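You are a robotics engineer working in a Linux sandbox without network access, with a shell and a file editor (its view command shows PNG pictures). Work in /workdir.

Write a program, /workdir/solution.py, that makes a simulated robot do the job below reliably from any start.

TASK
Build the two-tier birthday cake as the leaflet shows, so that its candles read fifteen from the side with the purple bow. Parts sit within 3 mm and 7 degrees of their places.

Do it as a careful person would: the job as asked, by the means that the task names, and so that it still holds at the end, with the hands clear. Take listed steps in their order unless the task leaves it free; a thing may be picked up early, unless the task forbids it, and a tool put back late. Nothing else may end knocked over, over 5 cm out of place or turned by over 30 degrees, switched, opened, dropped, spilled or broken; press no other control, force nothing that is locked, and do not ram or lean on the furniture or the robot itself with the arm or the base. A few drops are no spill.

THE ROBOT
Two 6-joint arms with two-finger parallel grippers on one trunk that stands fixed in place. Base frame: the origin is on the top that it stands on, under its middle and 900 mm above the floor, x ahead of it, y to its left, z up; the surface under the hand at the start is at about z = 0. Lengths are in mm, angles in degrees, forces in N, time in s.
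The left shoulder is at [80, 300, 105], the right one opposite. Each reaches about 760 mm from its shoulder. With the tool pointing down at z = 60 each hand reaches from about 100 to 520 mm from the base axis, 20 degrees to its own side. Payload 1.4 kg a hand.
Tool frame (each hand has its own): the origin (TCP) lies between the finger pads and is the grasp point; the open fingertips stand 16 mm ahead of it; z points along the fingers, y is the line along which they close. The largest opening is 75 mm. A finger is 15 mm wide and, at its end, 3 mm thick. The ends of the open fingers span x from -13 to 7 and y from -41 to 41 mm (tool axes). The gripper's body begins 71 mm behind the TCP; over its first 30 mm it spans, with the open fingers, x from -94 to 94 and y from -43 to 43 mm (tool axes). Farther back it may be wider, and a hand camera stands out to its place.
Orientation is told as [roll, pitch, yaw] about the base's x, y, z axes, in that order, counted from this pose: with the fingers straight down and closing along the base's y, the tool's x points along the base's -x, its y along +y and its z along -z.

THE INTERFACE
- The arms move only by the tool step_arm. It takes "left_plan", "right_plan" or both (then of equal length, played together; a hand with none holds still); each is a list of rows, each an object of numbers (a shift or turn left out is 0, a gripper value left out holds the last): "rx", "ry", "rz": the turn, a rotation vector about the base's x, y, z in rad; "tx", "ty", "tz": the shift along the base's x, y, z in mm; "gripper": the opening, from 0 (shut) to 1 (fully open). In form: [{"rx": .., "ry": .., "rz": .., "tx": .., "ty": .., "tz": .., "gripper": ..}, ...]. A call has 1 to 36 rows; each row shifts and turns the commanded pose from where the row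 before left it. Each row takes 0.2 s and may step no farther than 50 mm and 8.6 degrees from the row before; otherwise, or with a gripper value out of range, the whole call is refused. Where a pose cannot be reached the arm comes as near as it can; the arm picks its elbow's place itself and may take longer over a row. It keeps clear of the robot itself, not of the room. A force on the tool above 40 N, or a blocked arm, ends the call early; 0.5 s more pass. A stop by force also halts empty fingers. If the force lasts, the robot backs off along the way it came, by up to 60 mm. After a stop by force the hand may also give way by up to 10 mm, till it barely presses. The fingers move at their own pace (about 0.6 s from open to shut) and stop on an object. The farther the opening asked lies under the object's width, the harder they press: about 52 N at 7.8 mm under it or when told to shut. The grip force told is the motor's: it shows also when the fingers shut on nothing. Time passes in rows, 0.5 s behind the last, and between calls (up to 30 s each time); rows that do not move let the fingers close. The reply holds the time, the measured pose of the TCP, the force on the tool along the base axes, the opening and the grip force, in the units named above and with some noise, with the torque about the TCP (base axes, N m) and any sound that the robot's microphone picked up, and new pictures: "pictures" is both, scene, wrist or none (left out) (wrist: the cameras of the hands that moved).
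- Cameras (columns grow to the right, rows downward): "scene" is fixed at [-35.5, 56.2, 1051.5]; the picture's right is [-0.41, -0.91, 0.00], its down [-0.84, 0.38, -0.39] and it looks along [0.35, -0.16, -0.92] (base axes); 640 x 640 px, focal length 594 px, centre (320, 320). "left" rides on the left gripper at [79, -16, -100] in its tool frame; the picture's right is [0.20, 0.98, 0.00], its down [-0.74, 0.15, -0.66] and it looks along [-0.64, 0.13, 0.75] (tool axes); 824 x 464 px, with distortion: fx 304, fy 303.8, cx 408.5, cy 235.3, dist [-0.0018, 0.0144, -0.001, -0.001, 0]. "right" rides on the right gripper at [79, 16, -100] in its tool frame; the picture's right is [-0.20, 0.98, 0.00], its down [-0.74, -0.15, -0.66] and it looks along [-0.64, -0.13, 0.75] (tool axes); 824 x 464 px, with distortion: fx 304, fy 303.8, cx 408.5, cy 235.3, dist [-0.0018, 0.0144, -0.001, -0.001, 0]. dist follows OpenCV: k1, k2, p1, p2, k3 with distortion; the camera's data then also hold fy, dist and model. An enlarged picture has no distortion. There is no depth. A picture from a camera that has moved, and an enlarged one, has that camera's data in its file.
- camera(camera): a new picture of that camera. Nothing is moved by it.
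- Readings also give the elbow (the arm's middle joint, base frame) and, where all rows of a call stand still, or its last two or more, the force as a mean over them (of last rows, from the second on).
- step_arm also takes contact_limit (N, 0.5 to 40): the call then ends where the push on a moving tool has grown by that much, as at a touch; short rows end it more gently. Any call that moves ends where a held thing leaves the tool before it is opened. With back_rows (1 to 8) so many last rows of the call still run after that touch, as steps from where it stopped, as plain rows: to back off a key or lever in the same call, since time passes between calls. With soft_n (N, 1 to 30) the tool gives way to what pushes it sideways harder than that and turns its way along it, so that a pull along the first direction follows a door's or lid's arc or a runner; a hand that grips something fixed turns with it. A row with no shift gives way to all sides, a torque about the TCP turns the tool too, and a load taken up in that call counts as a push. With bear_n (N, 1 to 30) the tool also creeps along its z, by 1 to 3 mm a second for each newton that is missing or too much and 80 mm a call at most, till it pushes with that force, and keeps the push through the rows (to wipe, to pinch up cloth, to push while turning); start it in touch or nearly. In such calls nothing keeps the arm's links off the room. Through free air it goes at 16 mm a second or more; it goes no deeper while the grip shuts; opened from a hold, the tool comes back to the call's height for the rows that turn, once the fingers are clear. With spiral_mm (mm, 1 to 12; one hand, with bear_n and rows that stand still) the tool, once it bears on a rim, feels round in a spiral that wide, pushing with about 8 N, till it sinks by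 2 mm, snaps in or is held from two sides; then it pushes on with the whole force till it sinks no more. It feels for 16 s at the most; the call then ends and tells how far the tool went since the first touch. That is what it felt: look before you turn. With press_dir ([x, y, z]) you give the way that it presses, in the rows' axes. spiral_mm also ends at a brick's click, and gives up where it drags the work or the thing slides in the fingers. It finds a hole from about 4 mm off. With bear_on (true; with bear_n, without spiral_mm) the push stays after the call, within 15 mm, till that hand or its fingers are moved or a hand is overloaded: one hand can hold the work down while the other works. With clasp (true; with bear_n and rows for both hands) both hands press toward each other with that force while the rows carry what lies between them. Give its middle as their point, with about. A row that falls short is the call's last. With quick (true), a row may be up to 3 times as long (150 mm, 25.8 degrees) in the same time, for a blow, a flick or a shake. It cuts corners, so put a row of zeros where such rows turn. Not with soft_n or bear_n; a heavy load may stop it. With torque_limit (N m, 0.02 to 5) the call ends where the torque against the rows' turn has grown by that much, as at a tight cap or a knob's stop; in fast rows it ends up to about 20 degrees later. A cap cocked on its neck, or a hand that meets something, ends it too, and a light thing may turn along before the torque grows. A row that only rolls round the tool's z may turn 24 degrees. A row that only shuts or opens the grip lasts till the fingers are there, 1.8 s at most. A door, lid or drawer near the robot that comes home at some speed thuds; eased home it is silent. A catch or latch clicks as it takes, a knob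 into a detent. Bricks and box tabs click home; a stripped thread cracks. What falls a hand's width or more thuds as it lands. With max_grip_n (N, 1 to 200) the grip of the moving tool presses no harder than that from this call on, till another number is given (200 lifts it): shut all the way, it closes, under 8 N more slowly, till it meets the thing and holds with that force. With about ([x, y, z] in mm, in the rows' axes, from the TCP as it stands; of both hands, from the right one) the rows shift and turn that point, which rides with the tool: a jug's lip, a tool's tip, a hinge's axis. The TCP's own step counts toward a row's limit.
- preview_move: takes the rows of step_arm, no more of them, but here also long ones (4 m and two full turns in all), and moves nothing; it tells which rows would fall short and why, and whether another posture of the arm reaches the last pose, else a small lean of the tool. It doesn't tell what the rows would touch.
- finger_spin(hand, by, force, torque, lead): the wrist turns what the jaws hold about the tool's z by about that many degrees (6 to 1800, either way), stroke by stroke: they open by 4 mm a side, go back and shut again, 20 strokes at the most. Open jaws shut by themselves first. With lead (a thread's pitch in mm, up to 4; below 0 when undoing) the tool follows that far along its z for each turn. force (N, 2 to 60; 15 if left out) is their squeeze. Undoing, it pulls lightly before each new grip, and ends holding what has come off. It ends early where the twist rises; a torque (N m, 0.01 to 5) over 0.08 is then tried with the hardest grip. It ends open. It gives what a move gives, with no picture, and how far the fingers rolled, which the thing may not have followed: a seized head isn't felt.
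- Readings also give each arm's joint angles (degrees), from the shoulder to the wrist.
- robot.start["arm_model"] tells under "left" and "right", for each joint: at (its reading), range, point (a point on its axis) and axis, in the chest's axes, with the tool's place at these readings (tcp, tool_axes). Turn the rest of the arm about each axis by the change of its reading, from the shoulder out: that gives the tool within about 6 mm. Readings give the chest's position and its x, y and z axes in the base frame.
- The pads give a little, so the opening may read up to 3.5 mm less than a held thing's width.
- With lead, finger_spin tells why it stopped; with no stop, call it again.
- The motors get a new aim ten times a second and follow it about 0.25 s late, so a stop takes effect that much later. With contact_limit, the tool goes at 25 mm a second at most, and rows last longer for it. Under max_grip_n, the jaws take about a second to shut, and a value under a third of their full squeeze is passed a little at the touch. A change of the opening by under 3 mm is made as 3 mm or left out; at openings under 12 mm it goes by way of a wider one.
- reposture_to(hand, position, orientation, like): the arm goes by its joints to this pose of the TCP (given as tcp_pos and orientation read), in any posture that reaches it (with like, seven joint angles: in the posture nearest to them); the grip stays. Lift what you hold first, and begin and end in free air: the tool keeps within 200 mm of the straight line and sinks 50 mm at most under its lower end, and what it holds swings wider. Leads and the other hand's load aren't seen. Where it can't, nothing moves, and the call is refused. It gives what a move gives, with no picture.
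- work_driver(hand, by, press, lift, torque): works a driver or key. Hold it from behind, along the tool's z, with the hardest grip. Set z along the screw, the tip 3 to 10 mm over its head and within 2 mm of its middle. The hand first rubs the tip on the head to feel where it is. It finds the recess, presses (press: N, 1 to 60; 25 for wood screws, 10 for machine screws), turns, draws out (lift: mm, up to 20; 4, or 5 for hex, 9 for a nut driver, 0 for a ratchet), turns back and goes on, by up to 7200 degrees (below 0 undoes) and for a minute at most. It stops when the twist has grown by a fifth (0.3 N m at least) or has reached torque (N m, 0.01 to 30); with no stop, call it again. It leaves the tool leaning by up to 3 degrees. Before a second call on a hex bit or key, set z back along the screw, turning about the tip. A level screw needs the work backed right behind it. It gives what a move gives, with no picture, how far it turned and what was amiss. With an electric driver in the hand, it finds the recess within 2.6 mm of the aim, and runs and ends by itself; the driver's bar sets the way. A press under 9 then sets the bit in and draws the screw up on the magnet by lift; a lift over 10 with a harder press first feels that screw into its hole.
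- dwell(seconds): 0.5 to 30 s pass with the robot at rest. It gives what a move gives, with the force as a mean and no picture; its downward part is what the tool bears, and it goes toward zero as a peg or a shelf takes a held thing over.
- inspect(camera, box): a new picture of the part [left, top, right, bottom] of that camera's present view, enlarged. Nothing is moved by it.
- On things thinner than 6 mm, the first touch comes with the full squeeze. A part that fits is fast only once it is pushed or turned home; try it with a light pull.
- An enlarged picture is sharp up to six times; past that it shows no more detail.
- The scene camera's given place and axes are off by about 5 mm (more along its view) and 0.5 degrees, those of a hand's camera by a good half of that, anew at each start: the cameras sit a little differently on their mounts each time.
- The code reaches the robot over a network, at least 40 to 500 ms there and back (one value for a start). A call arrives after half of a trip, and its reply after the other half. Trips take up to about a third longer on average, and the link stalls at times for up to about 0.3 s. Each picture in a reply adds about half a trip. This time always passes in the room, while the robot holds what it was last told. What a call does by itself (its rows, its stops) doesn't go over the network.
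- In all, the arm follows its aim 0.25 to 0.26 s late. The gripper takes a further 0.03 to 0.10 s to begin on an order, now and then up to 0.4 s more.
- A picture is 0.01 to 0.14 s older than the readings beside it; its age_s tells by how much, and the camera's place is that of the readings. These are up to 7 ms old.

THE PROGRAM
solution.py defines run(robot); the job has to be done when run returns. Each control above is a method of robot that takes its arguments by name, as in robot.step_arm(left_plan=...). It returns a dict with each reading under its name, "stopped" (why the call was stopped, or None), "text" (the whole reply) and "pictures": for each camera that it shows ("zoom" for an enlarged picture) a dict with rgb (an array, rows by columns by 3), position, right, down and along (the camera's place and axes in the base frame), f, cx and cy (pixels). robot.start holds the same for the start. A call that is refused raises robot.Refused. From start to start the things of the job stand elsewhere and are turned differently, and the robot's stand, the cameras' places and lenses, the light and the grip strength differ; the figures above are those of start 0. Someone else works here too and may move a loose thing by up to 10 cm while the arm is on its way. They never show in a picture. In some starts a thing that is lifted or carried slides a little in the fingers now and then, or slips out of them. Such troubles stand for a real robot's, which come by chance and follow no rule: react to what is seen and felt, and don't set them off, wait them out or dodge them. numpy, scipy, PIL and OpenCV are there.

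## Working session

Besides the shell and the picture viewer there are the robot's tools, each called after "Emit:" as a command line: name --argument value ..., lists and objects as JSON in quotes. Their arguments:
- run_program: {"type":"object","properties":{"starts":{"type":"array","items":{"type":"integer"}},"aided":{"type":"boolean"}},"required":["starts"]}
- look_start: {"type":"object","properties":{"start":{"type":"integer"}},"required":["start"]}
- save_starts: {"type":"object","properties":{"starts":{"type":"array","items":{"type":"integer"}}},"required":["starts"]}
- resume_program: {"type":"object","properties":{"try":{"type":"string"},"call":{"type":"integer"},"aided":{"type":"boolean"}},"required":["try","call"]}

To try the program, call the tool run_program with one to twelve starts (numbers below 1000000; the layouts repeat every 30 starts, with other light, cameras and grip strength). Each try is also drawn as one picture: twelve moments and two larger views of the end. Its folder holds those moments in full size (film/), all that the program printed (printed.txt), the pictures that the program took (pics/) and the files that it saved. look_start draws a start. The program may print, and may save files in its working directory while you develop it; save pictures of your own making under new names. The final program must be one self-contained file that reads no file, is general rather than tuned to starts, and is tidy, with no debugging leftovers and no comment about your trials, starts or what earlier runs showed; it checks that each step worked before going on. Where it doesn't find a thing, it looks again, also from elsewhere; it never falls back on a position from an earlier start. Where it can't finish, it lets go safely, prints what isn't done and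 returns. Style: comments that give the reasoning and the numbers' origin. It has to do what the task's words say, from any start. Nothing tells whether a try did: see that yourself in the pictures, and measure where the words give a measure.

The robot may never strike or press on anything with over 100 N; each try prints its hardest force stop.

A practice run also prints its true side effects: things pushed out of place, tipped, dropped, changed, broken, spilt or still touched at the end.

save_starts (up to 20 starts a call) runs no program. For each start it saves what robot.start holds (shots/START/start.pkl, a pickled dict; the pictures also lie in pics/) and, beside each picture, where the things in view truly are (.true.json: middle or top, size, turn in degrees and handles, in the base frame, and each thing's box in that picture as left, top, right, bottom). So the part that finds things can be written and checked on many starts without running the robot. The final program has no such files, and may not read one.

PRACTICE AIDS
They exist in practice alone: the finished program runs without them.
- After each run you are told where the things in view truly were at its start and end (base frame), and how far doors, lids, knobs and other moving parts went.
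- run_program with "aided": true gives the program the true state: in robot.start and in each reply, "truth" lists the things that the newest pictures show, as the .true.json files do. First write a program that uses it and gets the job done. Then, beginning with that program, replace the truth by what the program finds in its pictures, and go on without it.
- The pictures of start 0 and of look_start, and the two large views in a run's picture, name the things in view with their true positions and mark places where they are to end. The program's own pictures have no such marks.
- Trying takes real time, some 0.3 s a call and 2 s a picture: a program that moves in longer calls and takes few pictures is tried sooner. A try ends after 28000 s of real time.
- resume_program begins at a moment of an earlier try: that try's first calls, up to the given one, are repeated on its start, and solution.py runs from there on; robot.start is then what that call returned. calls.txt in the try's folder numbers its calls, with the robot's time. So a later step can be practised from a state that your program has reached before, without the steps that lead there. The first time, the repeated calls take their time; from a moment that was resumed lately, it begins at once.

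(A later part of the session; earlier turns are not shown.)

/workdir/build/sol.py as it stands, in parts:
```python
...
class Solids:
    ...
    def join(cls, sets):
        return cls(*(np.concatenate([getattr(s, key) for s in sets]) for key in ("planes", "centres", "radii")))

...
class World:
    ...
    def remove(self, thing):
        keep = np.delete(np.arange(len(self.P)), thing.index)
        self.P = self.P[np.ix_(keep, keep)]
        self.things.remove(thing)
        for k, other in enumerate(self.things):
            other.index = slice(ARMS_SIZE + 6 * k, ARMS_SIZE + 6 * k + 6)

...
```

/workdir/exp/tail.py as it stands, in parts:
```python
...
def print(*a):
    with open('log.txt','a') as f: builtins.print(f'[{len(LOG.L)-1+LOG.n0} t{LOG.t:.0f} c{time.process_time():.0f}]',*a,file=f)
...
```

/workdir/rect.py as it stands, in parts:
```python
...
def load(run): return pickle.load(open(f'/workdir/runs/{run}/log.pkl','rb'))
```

```bash
cd /workdir; cat runs/011_start6/log.txt | grep -v "  see" | cut -c1-200; grep -n "" runs/011_start6/log.txt | sed -n 1,40p | cut -c1-200
```

```text
[60 t178 c38] pillar 0.6 right 24.0
[60 t178 c38] checkpoint 60
[79 t251 c39] poke -9.0 [-0.1 -0.5]
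[80 t253 c39] down -0.9 [-0.5 -0.1]
[84 t258 c40] placed [0.72 0.74] [-0.2 -0.4 -0.9] 0.0
[84 t258 c40] pillar 0.6 right 24.0
[84 t258 c40] checkpoint 84
[107 t311 c41] poke -7.6 [-1.  -0.7]
[108 t313 c41] down -1.0 [-1.1 -0.4]
[112 t319 c42] placed [0.77 0.59] [ 0.1  0.3 -0.4] 0.4
[112 t319 c43] pillar 0.6 right 24.0
[112 t319 c43] checkpoint 112
[136 t371 c43] poke -7.1 [-1.3 -0.3]
[137 t373 c43] down -0.5 [-0.1 -1.3]
[141 t379 c44] placed [0.78 0.74] [-0.3  0.9 -0.4] 0.4
[141 t379 c44] pillar 0.6 left 24.0
[141 t379 c44] checkpoint 141
[164 t428 c45] poke -14.2 [0.3 1.2]
[165 t430 c45] down -3.9 [-1.2 -0. ]
[169 t436 c45] placed [0.78 0.65] [ 0.2  1.1 -1.3] 0.6
[169 t436 c46] red rose inf None None
[169 t436 c46] yellow rose 5.5 left 30.0
[169 t436 c46] checkpoint 169
[196 t491 c47] poke -6.8 [-0.4  0.5]
[197 t492 c47] down 0.1 [-2.2 -1.5]
[201 t498 c48] placed [0.98 0.83] [ 0.4  0.2 -0.9] 0.6
[201 t498 c48] yellow rose 6.4 right 30.0
[201 t498 c48] checkpoint 201
[228 t557 c49] poke -7.9 [ 0.2 -0.5]
[229 t559 c49] down 8.7 [-1.3  1.1]
[230 t561 c49] down 8.2 [-0.9  0.6]
[231 t562 c49] down 8.2 [-0.9  0.6]
[235 t568 c49] placed [0.75 0.37] [ 1.9 -2.4  1.6] 6.2
[235 t568 c50] red rose inf None None
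[235 t568 c50] small cake 0.6 right 12.0
[235 t568 c50] checkpoint 235
[258 t617 c52] poke -6.7 [-0.7 -0.8]
[259 t618 c52] down 1.0 [-0.5 -0.8]
[263 t624 c52] placed [0.51 0.23] [0.6 1.  0.8] 0.4
[263 t624 c52] crown 1.6 right 36.0
[263 t624 c52] checkpoint 263
[288 t678 c54] poke -0.3 [3.6 1.4]
[294 t686 c54] poke -0.2 [4.5 1.8]
[304 t699 c54] poke -1.6 [4.2 1.4]
[314 t712 c54] poke -6.2 [ 0.9 -0.3]
[315 t714 c54] down 0.1 [ 0.2 -0.3]
[319 t720 c55] placed [0.93 0.91] [-0.3 -1.   0.6] 2.1
[319 t720 c55] candle 5 inf None None
[319 t720 c55] candle 1 12.8 right 12.0
[319 t720 c55] checkpoint 319
[360 t822 c58] poke 3.2 [ 0.3 -1.2]
[371 t836 c58] poke -1.9 [-0.8  0. ]
[377 t845 c58] poke 0.6 [-2.7 -1.3]
[383 t852 c59] poke 2.5 [-1.2 -0.1]
[392 t864 c59] poke 3.5 [-0.2 -1.9]
[402 t877 c59] poke -0.9 [2.2 1.4]
[403 t878 c59] Traceback (most recent call last):
  File "solution.py", line 1980, in run
    else: _run(LOG)
          ~~~~^^^^^
  File "solution.py", line 1906, in run
    job.build()
    ~~~~~~~~~^^
  File "solution.py", line 1899, in build
    self.bring(thing, plan, lambda: self.seats()[step][k][1])
    ~~~~~~~~~~^^^^^^^^^^^^^^^^^^^^^^^^^^^^^^^^^^^^^^^^^^^^^^^
  File "solution.py", line 1971, in bring
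    checkpoint(self);return _bring(self,*a)
                            ~~~~~~^^^^^^^^^
  File "solution.py", line 1874, in bring
    return self.put(thing, seat_of, ALL_ROUND[costs.argmin()] * DEG)
           ~~~~~~~~^^^^^^^^^^^^^^^^^^^^^^^^^^^^^^^^^^^^^^^^^^^^^^^^^
  File "solution.py", line 1855, in put
    raise Setback(f"the {thing.shape.name} does not find its hole")
<run_path>.Setback: the candle 1 does not find its hole

1:[60 t178 c38] pillar 0.6 right 24.0
2:[60 t178 c38] checkpoint 60
3:[63 t222 c39]   see r pillar  0.92 n98/113 s0.4 [ 0.4  0.5  0.1 -0.5  1.2  0. ] err [-0.8 -0.3 -0.3] tilt 1/0
4:[65 t224 c39]   see r pillar  0.68 n98/113 s1.3 [-0.3  0.1 -0.2  0.2 -0.6 -0. ] err [-0.4 -0.1 -0.7] tilt 1/0
5:[70 t233 c39]   see r pillar right 0.87 n98/113 s1.0 [ 0.  -0.7 -1.3  1.  -1.3  0. ] err [-0.1  0.9 -1.1] tilt 1/0
6:[73 t242 c39]   see l pillar right 0.65 n98/115 s0.9 [ 0.7  0.6 -0.5 -0.9  0.9 -0. ] err [ 0.6 -0.3 -0.7] tilt 1/1
7:[74 t243 c39]   see r pillar right 0.74 n97/113 s2.2 [ 0.2 -0.8  0.5  0.3 -0.3 -0. ] err [ 0.2  0.  -0.5] tilt 1/1
8:[76 t246 c39]   see l pillar right 0.54 n100/111 s2.4 [-0.6  1.3  0.1  0.3  0.1 -0.1] err [-0.3  0.5 -0.9] tilt 0/0
9:[77 t247 c39]   see r pillar right 0.72 n97/113 s1.0 [ 0.1 -0.1  0.   0.1 -0.2 -0. ] err [ 0.1 -0.2 -0.9] tilt 1/0
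10:[79 t251 c39] poke -9.0 [-0.1 -0.5]
11:[80 t253 c39] down -0.9 [-0.5 -0.1]
12:[83 t257 c39]   see l pillar  0.72 n71/108 s0.8 [-1.5 -0.2  0.5 -0.1  0.2  0. ] err [ 0.9  1.2 -0.6] tilt 0/0
13:[84 t258 c40]   see r pillar  0.74 n76/110 s1.0 [ 0.7  0.4 -0.3  0.2 -0.4 -0. ] err [ 0.7  0.5 -1. ] tilt 0/0
14:[84 t258 c40] placed [0.72 0.74] [-0.2 -0.4 -0.9] 0.0
15:[84 t258 c40] pillar 0.6 right 24.0
16:[84 t258 c40] checkpoint 84
17:[87 t274 c41]   see r pillar  0.94 n110/113 s0.5 [-0.8 -0.2  0.4 -0.1 -0.8 -0. ] err [-0.6  0.2 -0.9] tilt 0/0
18:[89 t277 c41]   see r pillar  0.90 n110/113 s0.4 [ 0.  -0.1 -0.1  0.  -0.   0. ] err [-0.5  0.2 -0.9] tilt 0/0
19:[96 t288 c41]   see r pillar right 0.85 n100/117 s0.5 [-0.  -0.6 -0.3 -0.4 -0.7  0. ] err [ 0.3  1.  -1.4] tilt 2/1
20:[99 t300 c41]   see l pillar right 0.63 n95/113 s0.7 [ 0.8 -0.4  0.4  0.6  0.5  0. ] err [-0.2  0.9 -0.5] tilt 1/1
21:[100 t302 c41]   see r pillar right 0.65 n99/116 s2.1 [ 0.4  0.4  0.3 -0.7  0.1  0. ] err [-0.2  0.1 -0.7] tilt 1/1
22:[103 t306 c41]   see l pillar right 0.60 n90/114 s0.7 [-0.   0.2  0.1 -0.1  0.  -0. ] err [-0.6 -0.1 -0.3] tilt 1/1
23:[104 t307 c41]   see r pillar right 0.62 n98/113 s1.0 [ 0.1 -0.   0.1 -0.1 -0.1  0. ] err [-0.6 -0.4 -0.3] tilt 1/1
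24:[107 t311 c41] poke -7.6 [-1.  -0.7]
25:[108 t313 c41] down -1.0 [-1.1 -0.4]
26:[111 t318 c42]   see l pillar  0.77 n76/111 s0.6 [-0.7 -0.   1.   0.9 -0.2  0. ] err [-0.4  0.6  0.1] tilt 1/0
27:[112 t319 c42]   see r pillar  0.59 n76/112 s1.2 [-0.   0.4 -0.3 -0.3  0.3  0. ] err [-0.3  0.3 -0.2] tilt 0/0
28:[112 t319 c42] placed [0.77 0.59] [ 0.1  0.3 -0.4] 0.4
29:[112 t319 c43] pillar 0.6 right 24.0
30:[112 t319 c43] checkpoint 112
31:[115 t332 c43]   see r pillar  0.75 n98/112 s0.3 [-0.3 -0.1 -0.5  0.4  0.1 -0. ] err [-0.7  0.3 -0.6] tilt 1/0
32:[117 t335 c43]   see r pillar  0.62 n99/115 s0.8 [ 0.2  0.4  0.2 -0.4  0.5  0. ] err [-1.   0.  -0.3] tilt 1/0
33:[124 t347 c43]   see r pillar right 0.69 n98/113 s0.7 [ 0.2 -0.4 -0.7 -0.3 -2.2  0. ] err [-0.4  0.3 -0.7] tilt 1/1
34:[127 t359 c43]   see l pillar right 0.56 n92/110 s0.4 [-0.2 -0.   0.2 -0.2  1.  -0. ] err [ 0.   0.5 -0.4] tilt 2/2
35:[128 t361 c43]   see r pillar right 0.75 n99/115 s1.1 [ 0.1  0.3 -0.1  0.3 -0.1  0. ] err [-0.7 -0.7 -1. ] tilt 2/2
36:[132 t366 c43]   see l pillar right 0.50 n90/108 s1.0 [ 0.2  0.   0.  -0.1  0.2  0. ] err [-0.2 -1.3 -0.3] tilt 1/1
37:[133 t367 c43]   see r pillar right 0.70 n97/113 s1.0 [ 0.   0.1  0.1  0.1 -0.2  0. ] err [-0.8 -1.1 -0.3] tilt 1/1
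38:[136 t371 c43] poke -7.1 [-1.3 -0.3]
39:[137 t373 c43] down -0.5 [-0.1 -1.3]
40:[140 t378 c44]   see l pillar  0.78 n71/105 s0.7 [ 0.7 -0.9  0.7  0.4  1.   0. ] err [ 1.  -0.6  0.1] tilt 1/0
```

View /workdir/runs/011_start6/film.png

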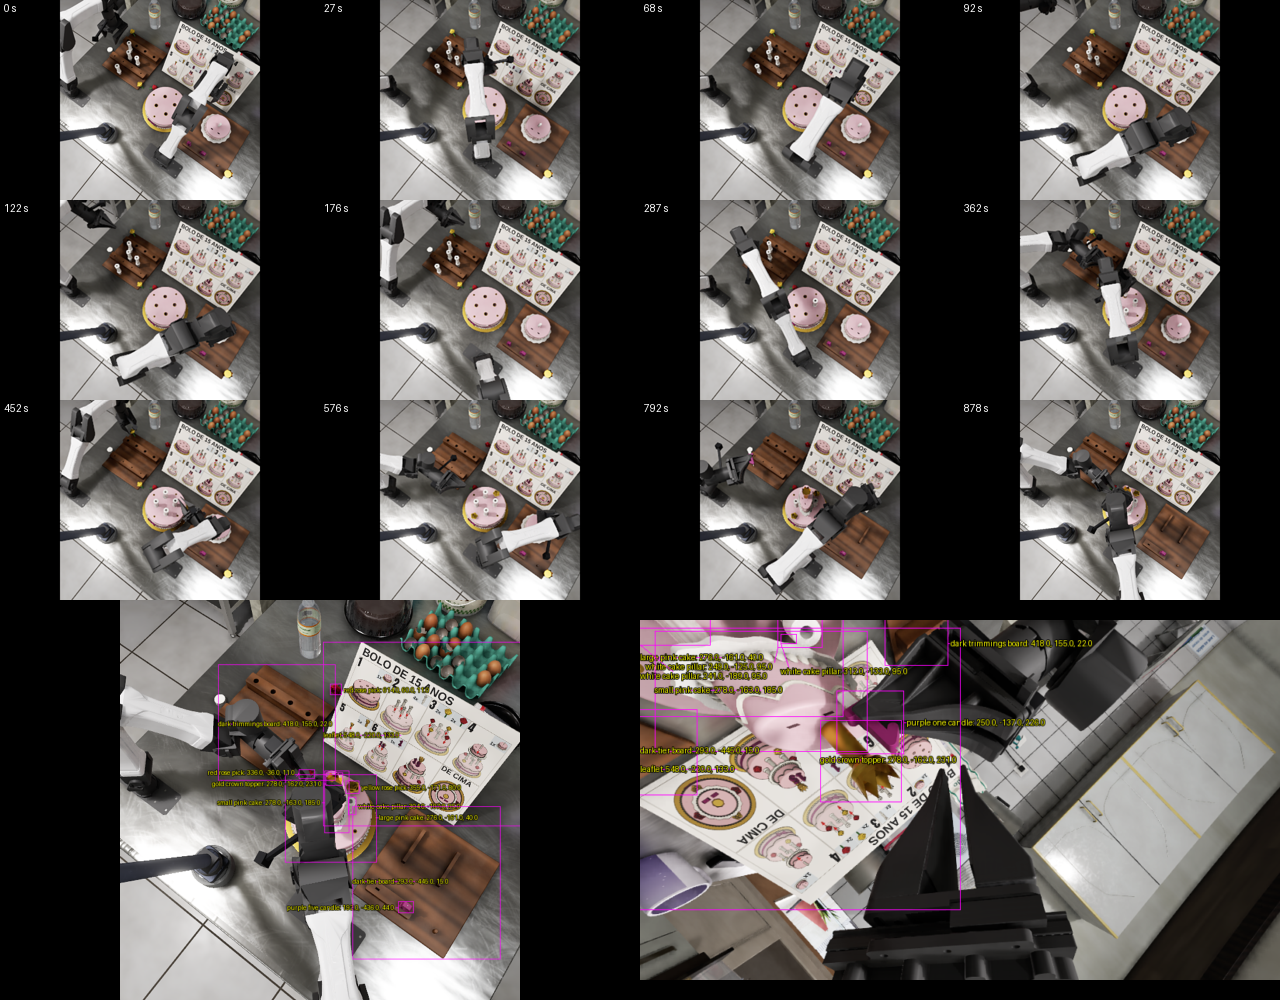

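```bash
cd /workdir && awk -F'[][ ]' '$2>=169' runs/011_start6/log.txt | cut -c1-150 | head -120
```

```text
[169 t436 c45]   see l pillar  0.65 n79/116 s0.9 [ 0.4 -0.3 -0.7  0.3  0.3 -0. ] err [-0.3 -0.8 -1.3] tilt 1/0
[169 t436 c45] placed [0.78 0.65] [ 0.2  1.1 -1.3] 0.6
[169 t436 c46] red rose inf None None
[169 t436 c46] yellow rose 5.5 left 30.0
[169 t436 c46] checkpoint 169
[171 t446 c47]   see l yellow rose  0.97 n100/100 s0.6 [-0.1 -0.7  0.9  0.8 -0.9 -0. ] err [-0.1 -0.3 -1.1] tilt 62/65
[174 t451 c47]   see l yellow rose  0.95 n110/113 s0.8 [ 0.1 -0.2 -0.3  0.8  0.2  0. ] err [-0.1 -0.3 -1.3] tilt 63/65
[179 t459 c47]   see l yellow rose left 0.86 n112/125 s0.6 [ 0.2 -0.6  0.5 -1.4 -1.   0. ] err [ 0.1  0.3 -1.8] tilt 61/65
[183 t473 c47]   see r yellow rose left 0.91 n82/104 s1.5 [-0.4  1.4  1.   4.6  1.7  0.1] err [-0.5  0.2 -1.4] tilt 5/3
[184 t475 c47]   see l yellow rose left 0.51 n120/129 s0.4 [ 0.2 -0.   0.1  0.   0.1  0. ] err [-1.2 -0.3 -0.6] tilt 5/3
[189 t481 c47]   see r yellow rose left 0.87 n76/99 s2.0 [ 0.3  2.   1.1  0.6 -0.   0.2] err [-0.4 -0.  -1.4] tilt 0/0
[190 t482 c47]   see l yellow rose left 0.48 n121/131 s1.3 [ 0.4  0.4 -0.3  0.2  0.  -0. ] err [-0.9 -0.6 -0.4] tilt 0/0
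[196 t491 c47] poke -6.8 [-0.4  0.5]
[197 t492 c47] down 0.1 [-2.2 -1.5]
[200 t497 c48]   see r yellow rose  0.98 n60/93 s0.9 [ 0.6  0.   1.2 -1.5 -2.3  0. ] err [-1.7 -1.5  0.4] tilt 3/0
[201 t498 c48]   see l yellow rose  0.83 n46/99 s1.7 [-0.1  2.2 -1.8  1.4  2.8  0. ] err [-0.2  0.  -1.7] tilt 1/0
[201 t498 c48] placed [0.98 0.83] [ 0.4  0.2 -0.9] 0.6
[201 t498 c48] yellow rose 6.4 right 30.0
[201 t498 c48] checkpoint 201
[204 t514 c48]   see r yellow rose  0.95 n102/102 s3.0 [ -0.3  -1.4   1.5 -13.7   2.7  -0. ] err [-0.9 -1.6 -0.2] tilt 45/48
[206 t517 c48]   see r yellow rose  0.88 n111/111 s0.6 [-0.  -0.8  0.   0.2 -0.1 -0. ] err [-0.7 -1.2 -0.6] tilt 45/48
[213 t528 c48]   see r yellow rose right 0.83 n110/121 s0.6 [ 0.2 -0.9 -0.2 -0.9 -0.7  0. ] err [ 0.1 -1.1 -1.1] tilt 45/49
[216 t541 c49]   see l yellow rose right 0.77 n61/71 s2.0 [-0.5  0.   1.9  5.8 -1.8 -0. ] err [ 0.5 -0.5 -1.4] tilt 6/4
[217 t542 c49]   see r yellow rose right 0.55 n111/126 s0.7 [ 0.1 -0.1  0.1  1.   1.   0. ] err [ 1.1  0.5 -0.8] tilt 6/4
[221 t548 c49]   see l yellow rose right 0.66 n59/69 s1.5 [-0.3 -0.3  0.8  0.2  0.7 -0.1] err [ 1.   0.6 -1.4] tilt 1/3
[222 t549 c49]   see r yellow rose right 0.53 n113/127 s0.5 [-0.1  0.   0.1  0.5  0.5 -0. ] err [ 1.1  0.5 -0.5] tilt 1/3
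[228 t557 c49] poke -7.9 [ 0.2 -0.5]
[229 t559 c49] down 8.7 [-1.3  1.1]
[230 t561 c49] down 8.2 [-0.9  0.6]
[231 t562 c49] down 8.2 [-0.9  0.6]
[234 t566 c49]   see l yellow rose  0.75 n50/69 s3.5 [-0.4  0.2 -6.9 -0.7 -5.7  0. ] err [ 0.7 -0.1  1.1] tilt 6/0
[235 t568 c49]   see r large cake  0.06 n22/66 s0.5 [ 0.1 -0.1  0.  -0.  -0.   0. ] err [ 0.7 -0.1 -0. ] tilt 0/0
[235 t568 c49]   see r yellow rose  0.37 n63/97 s0.9 [ 0.9 -1.1  0.9  0.2 -0.4  0. ] err [0.8 0.  1.2] tilt 6/0
[235 t568 c49] placed [0.75 0.37] [ 1.9 -2.4  1.6] 6.2
[235 t568 c50] red rose inf None None
[235 t568 c50] small cake 0.6 right 12.0
[235 t568 c50] checkpoint 235
[237 t577 c50]   see r small cake  0.81 n193/234 s1.4 [ 1.   2.  -0.1 -1.  -0.6  0.4] err [-1.  -1.2  1.5] tilt 0/0
[239 t580 c50]   see r small cake  0.77 n182/227 s1.5 [ 0.3  0.5  0.1 -0.   0.  -0. ] err [-1.2 -1.5  1.6] tilt 0/0
[243 t587 c50]   see r small cake right 0.13 n151/216 s1.1 [-0.2 -0.3  0.2 -0.6 -3.8  2. ] err [-1.3 -0.9  1.1] tilt 2/3
[246 t601 c51]   see l small cake right 0.42 n152/170 s1.4 [-0.  -1.7 -0.6 -3.5 -3.   3. ] err [-1.4 -0.6  0.4] tilt 4/4
[247 t602 c51]   see r small cake right 0.15 n155/218 s1.0 [-0.5  1.7 -0.3  0.7 -1.6  0.5] err [-1.4 -0.6  0.2] tilt 4/4
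[252 t608 c51]   see l small cake right 0.44 n152/171 s1.6 [ 0.9 -1.5  0.3 -4.8 -4.7  0.5] err [-1.8 -1.2 -0.2] tilt 2/2
[253 t610 c52]   see r small cake right 0.15 n154/217 s1.4 [-1.3  1.4 -0.1  0.9 -3.6 -2.6] err [-1.6 -0.7  0.2] tilt 2/2
[258 t617 c52] poke -6.7 [-0.7 -0.8]
[259 t618 c52] down 1.0 [-0.5 -0.8]
[262 t622 c52]   see l small cake  0.51 n172/172 s1.5 [ 1.9 -1.5 -0.7 -4.2 -3.   5.4] err [-1.3  0.6  0.9] tilt 1/0
[263 t624 c52]   see r small cake  0.23 n159/229 s1.5 [-0.8 -2.8 -2.1  2.1 -4.4  1.3] err [-1.4  0.6  0.8] tilt 1/0
[263 t624 c52] placed [0.51 0.23] [0.6 1.  0.8] 0.4
[263 t624 c52] crown 1.6 right 36.0
[263 t624 c52] checkpoint 263
[266 t636 c53]   see r crown  0.84 n79/79 s1.9 [-2.1 -2.   2.6 -2.   1.   0. ] err [ 1.5 -0.2  2.1] tilt 1/0
[270 t641 c53]   see r crown  0.84 n80/80 s1.1 [-1.1 -0.9  0.5  0.4 -0.6  0. ] err [2.3 0.7 2.6] tilt 0/0
[276 t650 c53]   see r crown right 0.92 n81/81 s0.9 [-1.6 -0.4 -0.1  0.6 -0.4  0. ] err [3.9 2.  2.2] tilt 1/0
[280 t667 c53]   see l small cake  0.25 n201/273 s0.8 [ 0.9  0.7 -1.7 -0.3 -0.3  2.3] err [-1.7  0.3  0.8] tilt 1/0
[280 t667 c53]   see l crown right 0.96 n72/81 s2.5 [ 3.4  1.  -1.8  1.2 -0.3 -0.1] err [-1.4 -1.3  0.6] tilt 1/1
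[281 t668 c53]   see r small cake  0.39 n35/264 s1.0 [ 1.   0.2  0.1 -3.8 -2.8 -3.7] err [-1.6  0.4  0.8] tilt 1/0
[281 t668 c53]   see r crown right 0.87 n81/81 s2.0 [-0.7  0.1  0.3 -1.   0.2 -0. ] err [-1.8 -1.7  0.4] tilt 1/1
[284 t672 c53]   see l small cake  0.26 n183/271 s0.9 [-0.4  1.3 -1.6 -1.7 -1.1  2.1] err [-1.6  0.4  0.8] tilt 1/0
[284 t672 c53]   see l crown right 0.94 n70/81 s2.5 [-0.6  0.9 -0.7  0.1  0.2  0.1] err [-1.6 -2.2  0.3] tilt 1/0
[285 t674 c53]   see r small cake  0.38 n36/229 s1.8 [ 2.5 -1.8 -2.   4.1 -6.6 -2.3] err [-1.6  0.4  0.7] tilt 1/0
[285 t674 c54]   see r crown right 0.85 n81/81 s1.0 [-0.4 -0.2  0.2 -0.1 -0.  -0. ] err [-1.5 -2.1  0.7] tilt 1/0
[288 t678 c54] poke -0.3 [3.6 1.4]
[291 t681 c54]   see l small cake  0.23 n172/267 s1.0 [-0.9  0.2 -1.5 -3.6 -2.4  1.4] err [-1.6  0.4  0.7] tilt 1/0
[291 t681 c54]   see l crown right 0.95 n69/80 s0.8 [ 0.3  0.3 -0.4  0.9  0.3  0. ] err [-0.4 -0.8  0.3] tilt 1/1
[292 t683 c54]   see r small cake  0.29 n51/235 s1.0 [ 1.4 -0.3  0.6  1.   0.5 -5.1] err [-1.6  0.4  0.7] tilt 1/0
[292 t683 c54]   see r crown right 0.87 n81/81 s2.5 [-0.2 -0.4  0.3 -1.2  0.2 -0. ] err [-0.6 -1.3  1.1] tilt 1/1
[294 t686 c54] poke -0.2 [4.5 1.8]
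[297 t689 c54]   see l small cake  0.25 n174/267 s1.0 [ 1.   1.2 -2.1 -0.7 -1.7  0.2] err [-1.5 -0.6  0.7] tilt 1/0
[297 t689 c54]   see l crown right 0.91 n69/80 s0.4 [ 0.2 -0.2  0.1  0.3  0.4  0. ] err [-1.1 -0.2  1.1] tilt 1/2
[298 t690 c54]   see r small cake  0.29 n55/244 s0.7 [ 1.7 -0.7  0.5  0.3  0.8 -0.4] err [-1.5 -0.6  0.7] tilt 1/0
[298 t690 c54]   see r crown right 0.87 n81/81 s1.7 [-0.3 -0.4  0.1 -0.8  0.1 -0. ] err [-1.3 -0.8  0.9] tilt 1/2
[304 t699 c54] poke -1.6 [4.2 1.4]
[308 t704 c54]   see l small cake  0.27 n167/273 s1.1 [-0.8  1.6 -2.3 -0.5 -1.8  1.6] err [-1.5 -0.6  0.7] tilt 1/0
[308 t704 c54]   see l crown right 0.94 n67/78 s0.6 [ 0.6 -0.1 -0.   0.2  0.  -0. ] err [-1.  -1.3  0.8] tilt 0/2
[309 t705 c54]   see r small cake  0.27 n46/230 s1.0 [ 1.9 -1.4  1.   2.3 -1.3 -0.9] err [-1.5 -0.6  0.7] tilt 1/0
[309 t705 c54]   see r crown right 0.86 n81/81 s1.6 [-0.6  0.  -0.  -0.4  0.1 -0. ] err [-1.5 -1.5  0.4] tilt 1/2
[314 t712 c54] poke -6.2 [ 0.9 -0.3]
[315 t714 c54] down 0.1 [ 0.2 -0.3]
[318 t718 c54]   see l small cake  0.29 n144/274 s1.6 [-1.1  1.4 -3.7  2.  -2.   0.9] err [-1.5 -0.6  0.7] tilt 1/0
[318 t718 c54]   see l crown  0.93 n55/68 s0.6 [-0.8  0.5 -0.   0.1 -1.4  0. ] err [-1.  -0.2  0.8] tilt 1/0
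[319 t720 c55]   see r small cake  0.13 n66/221 s1.6 [-1.9  0.6 -2.8  5.4  1.1  3.3] err [-1.5 -0.6  0.7] tilt 1/0
[319 t720 c55]   see r crown  0.91 n70/82 s3.5 [ 0.8 -0.3  0.8  1.1 -0.3  0. ] err [-0.6 -0.1  1.3] tilt 2/0
[319 t720 c55] placed [0.93 0.91] [-0.3 -1.   0.6] 2.1
[319 t720 c55] candle 5 inf None None
[319 t720 c55] candle 1 12.8 right 12.0
[319 t720 c55] checkpoint 319
[321 t728 c55]   see r candle 1  0.93 n85/85 s0.5 [ 0.4  0.1  0.1 -0.1 -0.5  2.1] err [-0.7 -0.6 -0.1] tilt 1/0
[324 t732 c55]   see r candle 1  0.93 n82/95 s1.3 [ 0.  -0.  -0.9 -0.5  0.2 -0.5] err [-0.7 -0.8 -0.9] tilt 0/0
[330 t742 c55]   see r candle 1 right 0.91 n54/94 s0.9 [-0.4  0.9  1.1  0.2  0.   0.3] err [-0.3 -0.4 -0.8] tilt 1/1
[334 t761 c56]   see r candle 1 right 0.88 n54/95 s1.9 [-0.3 -0.2  0.3  0.3  0.4 -0.6] err [-0.5  0.3 -0.9] tilt 105/105
[337 t772 c56]   see l candle 1 right 0.93 n74/98 s1.5 [-1.  -0.5  1.2  0.2 -0.2  0.3] err [-1.2 -0.  -0.4] tilt 104/105
[339 t774 c56]   see l candle 1 right 0.93 n75/96 s1.4 [ 0.3 -0.   0.3  0.1 -0.2  0.3] err [-1.6  0.  -0.9] tilt 104/105
[344 t783 c57]   see l candle 1 left 0.66 n35/84 s0.9 [ 0.5  1.   0.7 -0.8  0.9 -0.8] err [-0.5 -1.6 -1.7] tilt 105/104
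[349 t807 c58]   see r small cake  0.31 n165/231 s1.2 [-0.6 -2.9 -0.4  3.7  0.3  1.4] err [-1.4 -0.6  0.7] tilt 1/0
[349 t807 c58]   see r candle 1 left 1.00 n81/102 s1.0 [-1.2 -0.6 -0.3  0.5  0.6 -1.1] err [ 0.5 -0.5 -0.4] tilt 1/2
[350 t808 c58]   see l small cake  0.87 n30/119 s2.1 [-3.8  1.4 -3.   2.1  5.9 -2.1] err [ 1.8 -2.6 -2.1] tilt 6/0
[350 t808 c58]   see l candle 1 left 0.61 n35/85 s1.7 [ 0.4  0.7  0.1  0.2 -1.3  0.9] err [-0.7 -0.6 -0.5] tilt 1/2
[355 t815 c58]   see r small cake  0.21 n160/243 s1.3 [-0.4 -0.5 -0.4 -0.  -0.1  3. ] err [ 2.4 -2.2 -2.2] tilt 6/0
[355 t815 c58]   see r candle 1 left 0.96 n71/91 s3.0 [-0.7 -1.5 -0.4  0.1  0.1  0.2] err [-0.5 -0.4 -0.5] tilt 7/6
[356 t816 c58]   see l small cake  0.33 n41/52 s2.0 [-0.7  1.1 -0.1  0.4 -0.2  0.1] err [ 2.3 -2.3 -2.1] tilt 6/0
[356 t816 c58]   see l candle 1 left 0.59 n33/85 s0.9 [-0.1  0.4  0.3 -0.1  0.1  0. ] err [-0.6 -0.5 -0.5] tilt 7/6
[360 t822 c58] poke 3.2 [ 0.3 -1.2]
[364 t827 c58]   see r small cake  0.23 n147/242 s1.5 [-0.3 -0.5  0.5  0.8  0.4  2.7] err [ 2.3 -1.1 -2.3] tilt 6/0
[364 t827 c58]   see r candle 1 left 0.95 n67/89 s1.3 [-0.8 -0.1  1.1  0.7 -0.1 -0.1] err [ 1.5 -0.9  0.1] tilt 6/5
[365 t828 c58]   see l small cake  0.25 n45/55 s1.1 [-0.1  0.  -0.6  0.1 -0.2  1.2] err [ 2.3 -1.1 -2.4] tilt 6/0
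[365 t828 c58]   see l candle 1 left 0.70 n31/85 s1.5 [ 0.2  0.6  0.  -0.3 -0.   1.1] err [ 1.2 -1.2 -0.5] tilt 5/5
[371 t836 c58] poke -1.9 [-0.8  0. ]
[374 t840 c58]   see r small cake  0.23 n152/243 s1.3 [-0.7 -0.3  0.6  0.9  0.3  1.4] err [ 2.3 -1.  -2.5] tilt 6/0
[374 t840 c58]   see r candle 1 left 0.93 n75/90 s1.4 [ 0.6 -0.6 -1.   0.   0.  -0.8] err [ 0.8 -0.7 -1.4] tilt 6/5
[375 t841 c58]   see l small cake  0.29 n45/54 s1.6 [-0.6  0.5 -0.5  0.3 -0.3  1.9] err [ 2.3 -1.  -2.5] tilt 6/0
[375 t841 c58]   see l candle 1 left 0.56 n33/84 s1.3 [-0.3  0.3  0.3 -0.3 -0.1  0.8] err [ 0.9 -0.8 -1.3] tilt 6/5
[377 t845 c58] poke 0.6 [-2.7 -1.3]
[381 t849 c59]   see r small cake  0.25 n151/242 s1.4 [-0.5 -0.1  0.3  0.8  0.1  3.2] err [ 2.3 -1.  -2.6] tilt 6/0
[381 t849 c59]   see r candle 1 left 0.93 n73/90 s0.6 [-0.4  0.   0.  -0.   0.2 -1. ] err [ 0.1 -1.1 -0.7] tilt 7/6
[382 t850 c59]   see l small cake  0.25 n45/54 s1.3 [-1.   1.   0.2  0.4 -0.2 -0.4] err [ 2.3 -1.  -2.6] tilt 6/0
[382 t850 c59]   see l candle 1 left 0.60 n32/84 s0.9 [-0.   0.3  0.3 -0.2 -0.2  0.7] err [ 0.  -1.2 -0.7] tilt 6/6
[383 t852 c59] poke 2.5 [-1.2 -0.1]
[388 t858 c59]   see r small cake  0.25 n160/243 s1.2 [ 1.  -1.  -0.5 -0.5 -0.  -2.3] err [ 2.3 -0.9 -2.7] tilt 6/0
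[388 t858 c59]   see r candle 1 left 0.91 n76/93 s1.2 [ 0.6 -0.3 -1.  -0.1 -0.  -0.6] err [ 0.6 -1.3 -0.5] tilt 7/7
```

```bash
cd /workdir && cat > cm.py <<'E'
# montage of crops: python3 cm.py RUN from to [cols]
import sys,glob,os,cv2,numpy as np
run,a,b=sys.argv[1],int(sys.argv[2]),int(sys.argv[3]);cols=int(sys.argv[4]) if len(sys.argv)>4 else 6
fs=[f for f in sorted(glob.glob(f'/workdir/runs/{run}/crops/*.jpg')) if a<=int(os.path.basename(f)[:4])<=b]
ims=[]
for f in fs:
    im=cv2.imread(f);n=os.path.basename(f)[:-4].split('_');cv2.putText(im,f'{int(n[0])} {n[2]} {n[3]}',(2,12),0,.42,(0,255,255),1);ims.append(im)
while len(ims)%cols: ims.append(np.zeros_like(ims[0]))
if os.path.exists('/workdir/tmp/a.png'): os.remove('/workdir/tmp/a.png')
cv2.imwrite('/workdir/tmp/a.png',np.vstack([np.hstack(ims[i:i+cols]) for i in range(0,len(ims),cols)]))
E
python3 cm.py 011_start6 237 285 6; ls runs/011_start6/ runs/011_start6/pics | head -40; grep -n "" runs/011_start6/calls.txt | sed -n 255,262p | cut -c1-250
```

```text
runs/011_start6/:
calls.txt
ck112.pkl
ck141.pkl
ck169.pkl
ck201.pkl
ck235.pkl
ck263.pkl
ck319.pkl
ck60.pkl
ck84.pkl
crops
film
film.png
log.pkl
log.txt
pics
printed.txt
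solution.py

runs/011_start6/pics:
000_left.json
000_left.png
000_right.json
000_right.png
000_scene.json
000_scene.png
002_left.json
002_left.png
006_right.json
006_right.png
012_right.json
012_right.png
015_right.json
015_right.png
017_right.json
017_right.png
020_right.json
020_right.png
023_right.json
255:255 612.5 s step_arm
256:256 613.7 s step_arm
257:257 614.9 s step_arm
258:258 616.7 s step_arm
259:259 617.9 s step_arm
260:260 619.4 s step_arm
261:261 621.2 s step_arm
262:262 622.2 s step_arm
```

View /workdir/tmp/a.png

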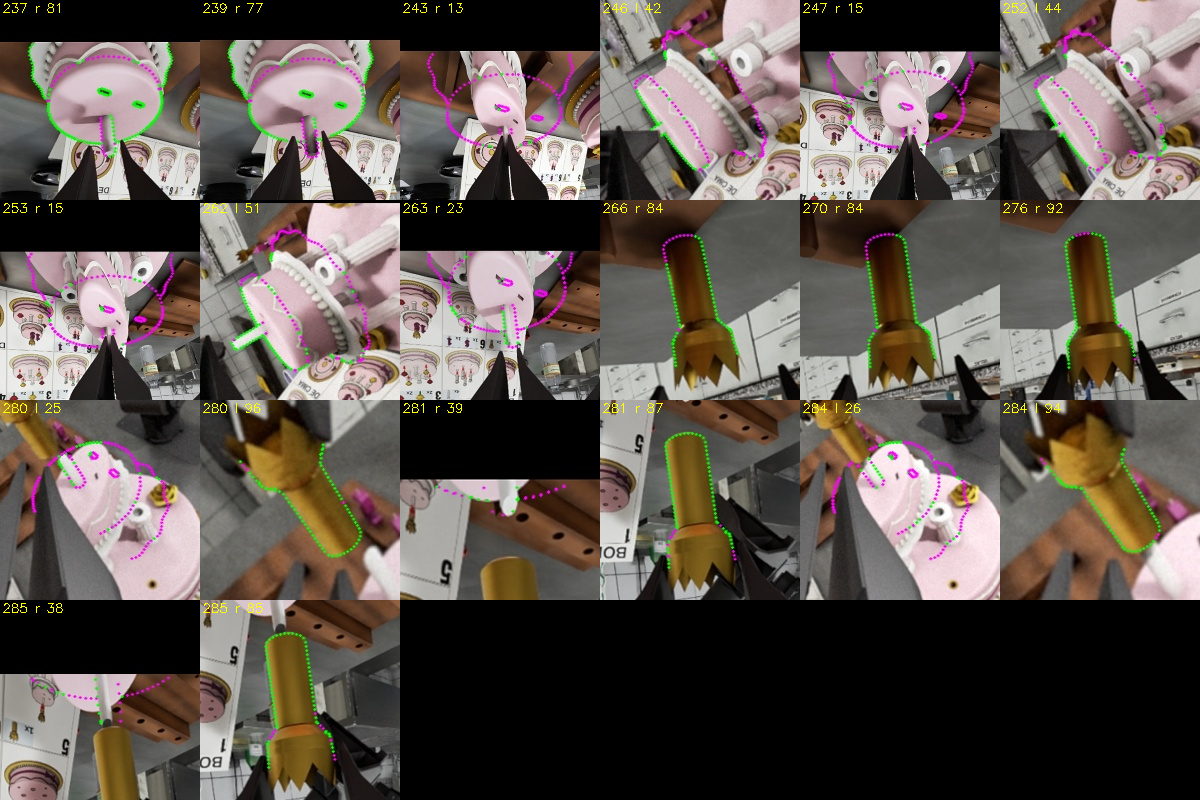

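```bash
cd /workdir && cat > lg.py <<'E'
# python3 lg.py RUN from to : calls in brief
import sys,pickle,numpy as np
L=pickle.load(open(f'/workdir/runs/{sys.argv[1]}/log.pkl','rb'));n0=int(sys.argv[4]) if len(sys.argv)>4 else 0
for i in range(int(sys.argv[2]),min(int(sys.argv[3])+1,len(L)+n0)):
    n,k,r=L[i-n0];hs=[h for h in('left','right') if h+'_plan' in k] or [k.get('hand','left')];h=hs[0]
    rows=k.get(h+'_plan',[]);o={a:b for a,b in k.items() if not a.endswith('_plan')}
    s=np.array([[x.get(c,0) for c in('tx','ty','tz')] for x in rows]).reshape(-1,3).sum(0).round(1)
    print(i,f"t{r.get('time')}",h[0],len(rows),s,'g',[round(x['gripper']*75,1) for x in rows if 'gripper' in x],o,'->',r.get(h+'_tcp_pos'),'F',r.get(h+'_force'),'w',r.get(h+'_gripper_width'),r.get(h+'_finger_force'),r['stopped'] or '',' '.join(l for l in r['text'].split('\n') if not l.startswith(('left_','right_','time','chest')))[:260])
E
python3 lg.py 011_start6 239 245; python3 - <<'E'
import pickle
L=pickle.load(open('/workdir/runs/011_start6/log.pkl','rb'))
print(L[241][2]['text'])
print([t for t in L[243][2]['truth'] if 'small' in t['name']])
E
```

```text
239 t579.9 r 1 [0 0 0] g [] {'pictures': 'wrist'} -> [330.6, -442.2, 128.8] F [-1.4, -0.5, 1.2] w 25.2 0.1  right joints allow a turn about the tool's z of: [200.0, -40.0]
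240 t581.6 r 3 [  3.2   2.1 -10.2] g [26.0] {} -> [336.5, -435.9, 115.9] F [0.8, -2.2, 0.9] w 25.2 0.2  right joints allow a turn about the tool's z of: [200.0, -40.0]
241 t584.0 r 6 [0. 0. 0.] g [0.0] {'max_grip_n': 45} -> [337.0, -436.2, 115.8] F [0.6, -2.7, 2.6] w 7.2 42.5  right joints allow a turn about the tool's z of: [200.0, -40.0]
242 t585.6 r 4 [ 0.8 -0.2 31.8] g [] {} -> [331.1, -433.8, 134.6] F [-2.9, 2.5, -6.8] w 5.1 38.6  right joints allow a turn about the tool's z of: [200.0, -40.0]
243 t586.6 r 1 [0 0 0] g [] {'pictures': 'wrist'} -> [331.0, -433.7, 134.6] F [-3.0, 1.9, -6.5] w 4.5 35.0  right joints allow a turn about the tool's z of: [200.0, -40.0]
244 t593.5 r 26 [-59.8 284.5 113.3] g [] {} -> [272.1, -154.2, 246.2] F [3.2, 0.0, -0.4] w 3.9 52.9  right joints allow a turn about the tool's z of: [120.0, -130.0]
245 t599.9 l 27 [-18.7 -15.   73.9] g [10.0] {} -> [245.6, -58.8, 266.0] F [-3.7, 1.3, -2.5] w 9.9 0.0  left joints allow a turn about the tool's z of: [140.0, -100.0]
time: 584.0
left_tcp_pos: [268.8, -40.7, 195.0]
left_orientation: [75.7, -6.3, -177.2]
left_force: [-0.5, 0.5, 0.5]
left_mean force: [-0.37, 0.63, 1.02]
left_torque: [0.03, 0.07, 0.05]
left_gripper_width: 9.9
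left_finger_force: 0.0
left_joint angles: [48.3, -18.0, 0.0, 143.2, -16.7, 51.0, -95.3]
left_elbow: [18.9, 346.0, 355.8]
right_tcp_pos: [337.0, -436.2, 115.8]
right_orientation: [-3.7, -33.1, 41.9]
right_force: [0.6, -2.7, 2.6]
right_mean force: [0.56, -1.57, 3.28]
right_torque: [-0.21, -0.06, -0.05]
right_gripper_width: 7.2
right_finger_force: 42.5
right_joint angles: [-35.5, -1.1, 0.0, 108.9, 60.0, 58.8, -72.9]
right_elbow: [72.0, -309.0, 369.0]
right joints allow a turn about the tool's z of: [200.0, -40.0]
chest position: [0.2, -0.1, 104.9]
chest axes: [[1.0, 0.0, 0.0], [0.0, 1.0, 0.0], [0.0, 0.0, 1.0]]
[{'name': 'small pink cake', 'centre': [330.0, -423.0, 92.0], 'size': [148.0, 148.0, 102.0], 'yaw': -92.0, 'tilt': 3, 'foot_top_z': [37.0, 147.0]}]
```

```bash
cd /workdir && for s in 32 11 0; do echo == $s; grep -v "  see" runs/011_start$s/log.txt | grep -v "^ \|checkpoint" | cut -c1-150; grep "  see" runs/011_start$s/log.txt | tail -3 | cut -c1-150; done; python3 lg.py 011_start32 163 165
```

```text
== 32
[56 t156 c41] pillar 0.6 left 24.0
[80 t232 c42] poke -6.3 [-1.8 -2. ]
[81 t234 c42] down -0.7 [-0.6 -1.2]
[85 t240 c42] placed [0.8  0.67] [ 0.3  0.2 -1.6] 0.4
[85 t240 c43] pillar 0.6 left 24.0
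[108 t279 c44] poke -7.0 [-0.5 -1.2]
[109 t281 c44] down -1.0 [-0.7 -0.5]
[113 t287 c44] placed [0.73 0.95] [ 0.5  0.1 -1.1] 0.1
[113 t287 c45] pillar 0.6 left 24.0
[134 t328 c46] poke -10.8 [-0.9  0.8]
[135 t329 c46] down -1.4 [-1.1  0. ]
[139 t335 c46] placed [0.94 0.7 ] [ 0.5  0.  -0.8] 0.6
[139 t335 c46] pillar 0.6 left 24.0
[159 t372 c47] poke -9.2 [-0.7 -0.2]
[160 t374 c47] down -1.6 [ 0.3 -0.3]
[164 t379 c48] placed [0.83 0.58] [ 0.6  1.1 -1. ] 0.4
[164 t379 c52] yellow rose 8.6 left 5.1
[165 t388 c52] Traceback (most recent call last):
<run_path>.Setback: the left arm stopped: out of reach

[156 t368 c47]   see l pillar left 0.70 n97/114 s0.7 [-0.   0.  -0.1 -0.2 -0.1  0. ] err [-0.9 -0.3 -0.2] tilt 1/0
[163 t378 c48]   see r pillar  0.83 n74/109 s1.0 [ 0.5  1.6  1.2  0.   0.2 -0. ] err [-0.8 -0.7 -0.3] tilt 0/0
[164 t379 c48]   see l pillar  0.58 n77/112 s0.9 [ 0.2 -0.4 -0.5 -0.   0.2  0. ] err [-0.8 -0.2 -0.8] tilt 0/0
== 11
[60 t162 c45] pillar 0.6 right 24.0
[84 t242 c46] poke -8.7 [-0.9  1.1]
[85 t244 c46] down -0.6 [-0.5  1.1]
[89 t249 c46] placed [0.95 0.71] [-0.4 -0.9 -0.6] 0.3
[89 t249 c47] pillar 0.6 left 24.0
[111 t295 c47] poke -18.9 [-1.2  2.2]
[112 t296 c47] down -3.6 [-1.   1.9]
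[116 t301 c48] placed [0.72 0.6 ] [ 0.4 -1.  -0.4] 0.3
[116 t301 c48] pillar 0.7 left 24.0
[120 t310 c49] Traceback (most recent call last):
<run_path>.Setback: the pillar is not where it was

[116 t301 c48]   see l pillar  0.60 n77/111 s1.4 [-1.1  0.6  1.5 -0.3 -0.2 -0. ] err [-0.7  1.2 -0.3] tilt 0/0
[118 t308 c48]   see l pillar  0.64 n113/113 s0.6 [ 1.3 -0.2  0.3 -0.5 -0.1  0. ] err [ 0.2  2.3 -0.5] tilt 0/0
[120 t310 c49]   see l pillar  0.51 n110/110 s0.5 [ 0.2 -0.3 -0.   0.1 -0.   0. ] err [ 0.2  2.4 -0.5] tilt 0/0
== 0
[58 t158 c44] pillar 0.6 right 24.0
[83 t236 c45] poke -6.5 [-1.2  1.2]
[84 t237 c45] down -0.1 [-0.8  0.4]
[88 t242 c45] placed [0.91 0.67] [ 0.4 -0.9 -1. ] 0.5
[88 t242 c46] pillar 0.6 left 24.0
[109 t286 c47] poke -16.2 [0.4 1.9]
[110 t288 c47] down -2.5 [-2.   0.5]
[114 t292 c47] placed [0.84 0.75] [ 0.6  0.3 -1.2] 0.3
[114 t292 c48] pillar 0.6 left 24.0
[135 t327 c49] poke -14.5 [0.1 1.1]
[136 t329 c49] down -4.4 [-1.4  0.5]
[140 t333 c50] placed [0.62 0.4 ] [ 1.  -0.4 -3.8] 1.2
[140 t333 c50] pillar 10.2 left 14.0
[176 t398 c53] poke -6.2 [-0.2 -0.2]
[177 t399 c53] down 0.2 [-0.5  1. ]
[181 t404 c53] placed [0.68 0.63] [ 0.9 -0.4 -0.9] 0.4
[181 t404 c54] red rose 15.7 left 30.0
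[220 t477 c56] poke -9.3 [0.1 1. ]
[221 t479 c56] down -1.0 [ 0. -0.]
[225 t483 c56] placed [0.95 0.94] [-0.5  0.6 -0.1] 3.6
[225 t483 c60] yellow rose 8.4 right 5.1
[230 t501 c60] Traceback (most recent call last):
<run_path>.Setback: the yellow rose is not where it was

[225 t483 c56]   see r red rose  0.94 n141/141 s0.6 [-0.3  0.2  0.3  0.4 -1.  -0. ] err [ 0.4  1.1 -0.8] tilt 3/0
[228 t499 c60]   see r yellow rose  0.57 n113/113 s0.6 [ 0.6  0.1  0.2  2.2  1.2 -0. ] err [-4.4  7.4 15.8] tilt 167/65
[230 t501 c60]   see r yellow rose  0.50 n122/122 s0.4 [-0.1  0.1  0.2 -0.  -0.4 -0. ] err [-4.4  7.4 15.8] tilt 167/65
163 t378.2 r 1 [0 0 0] g [] {'pictures': 'wrist'} -> [284.7, 5.7, 178.3] F [-0.5, -0.2, 1.6] w 10.5 0.1  right joints allow a turn about the tool's z of: [40.0, -200.0]
164 t379.4 l 1 [0 0 0] g [] {'pictures': 'wrist'} -> [268.9, 117.2, 163.7] F [-0.8, -1.9, -2.9] w 31.9 0.1  left joints allow a turn about the tool's z of: [50.0, -190.0]
165 t388.3 l 21 [ -94.4  134.9 -115. ] g [19.1] {} -> [193.0, 244.7, 70.2] F [2.5, -0.4, 0.7] w 18.9 0.0  left hand out of reach, approached as far as the arm can: row 17 (row 17: the arm would meet the robot's body; short by 6.0 mm and 4.0 degrees) left joints allow a turn about the tool's z of: [0.0, -120.0]
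```

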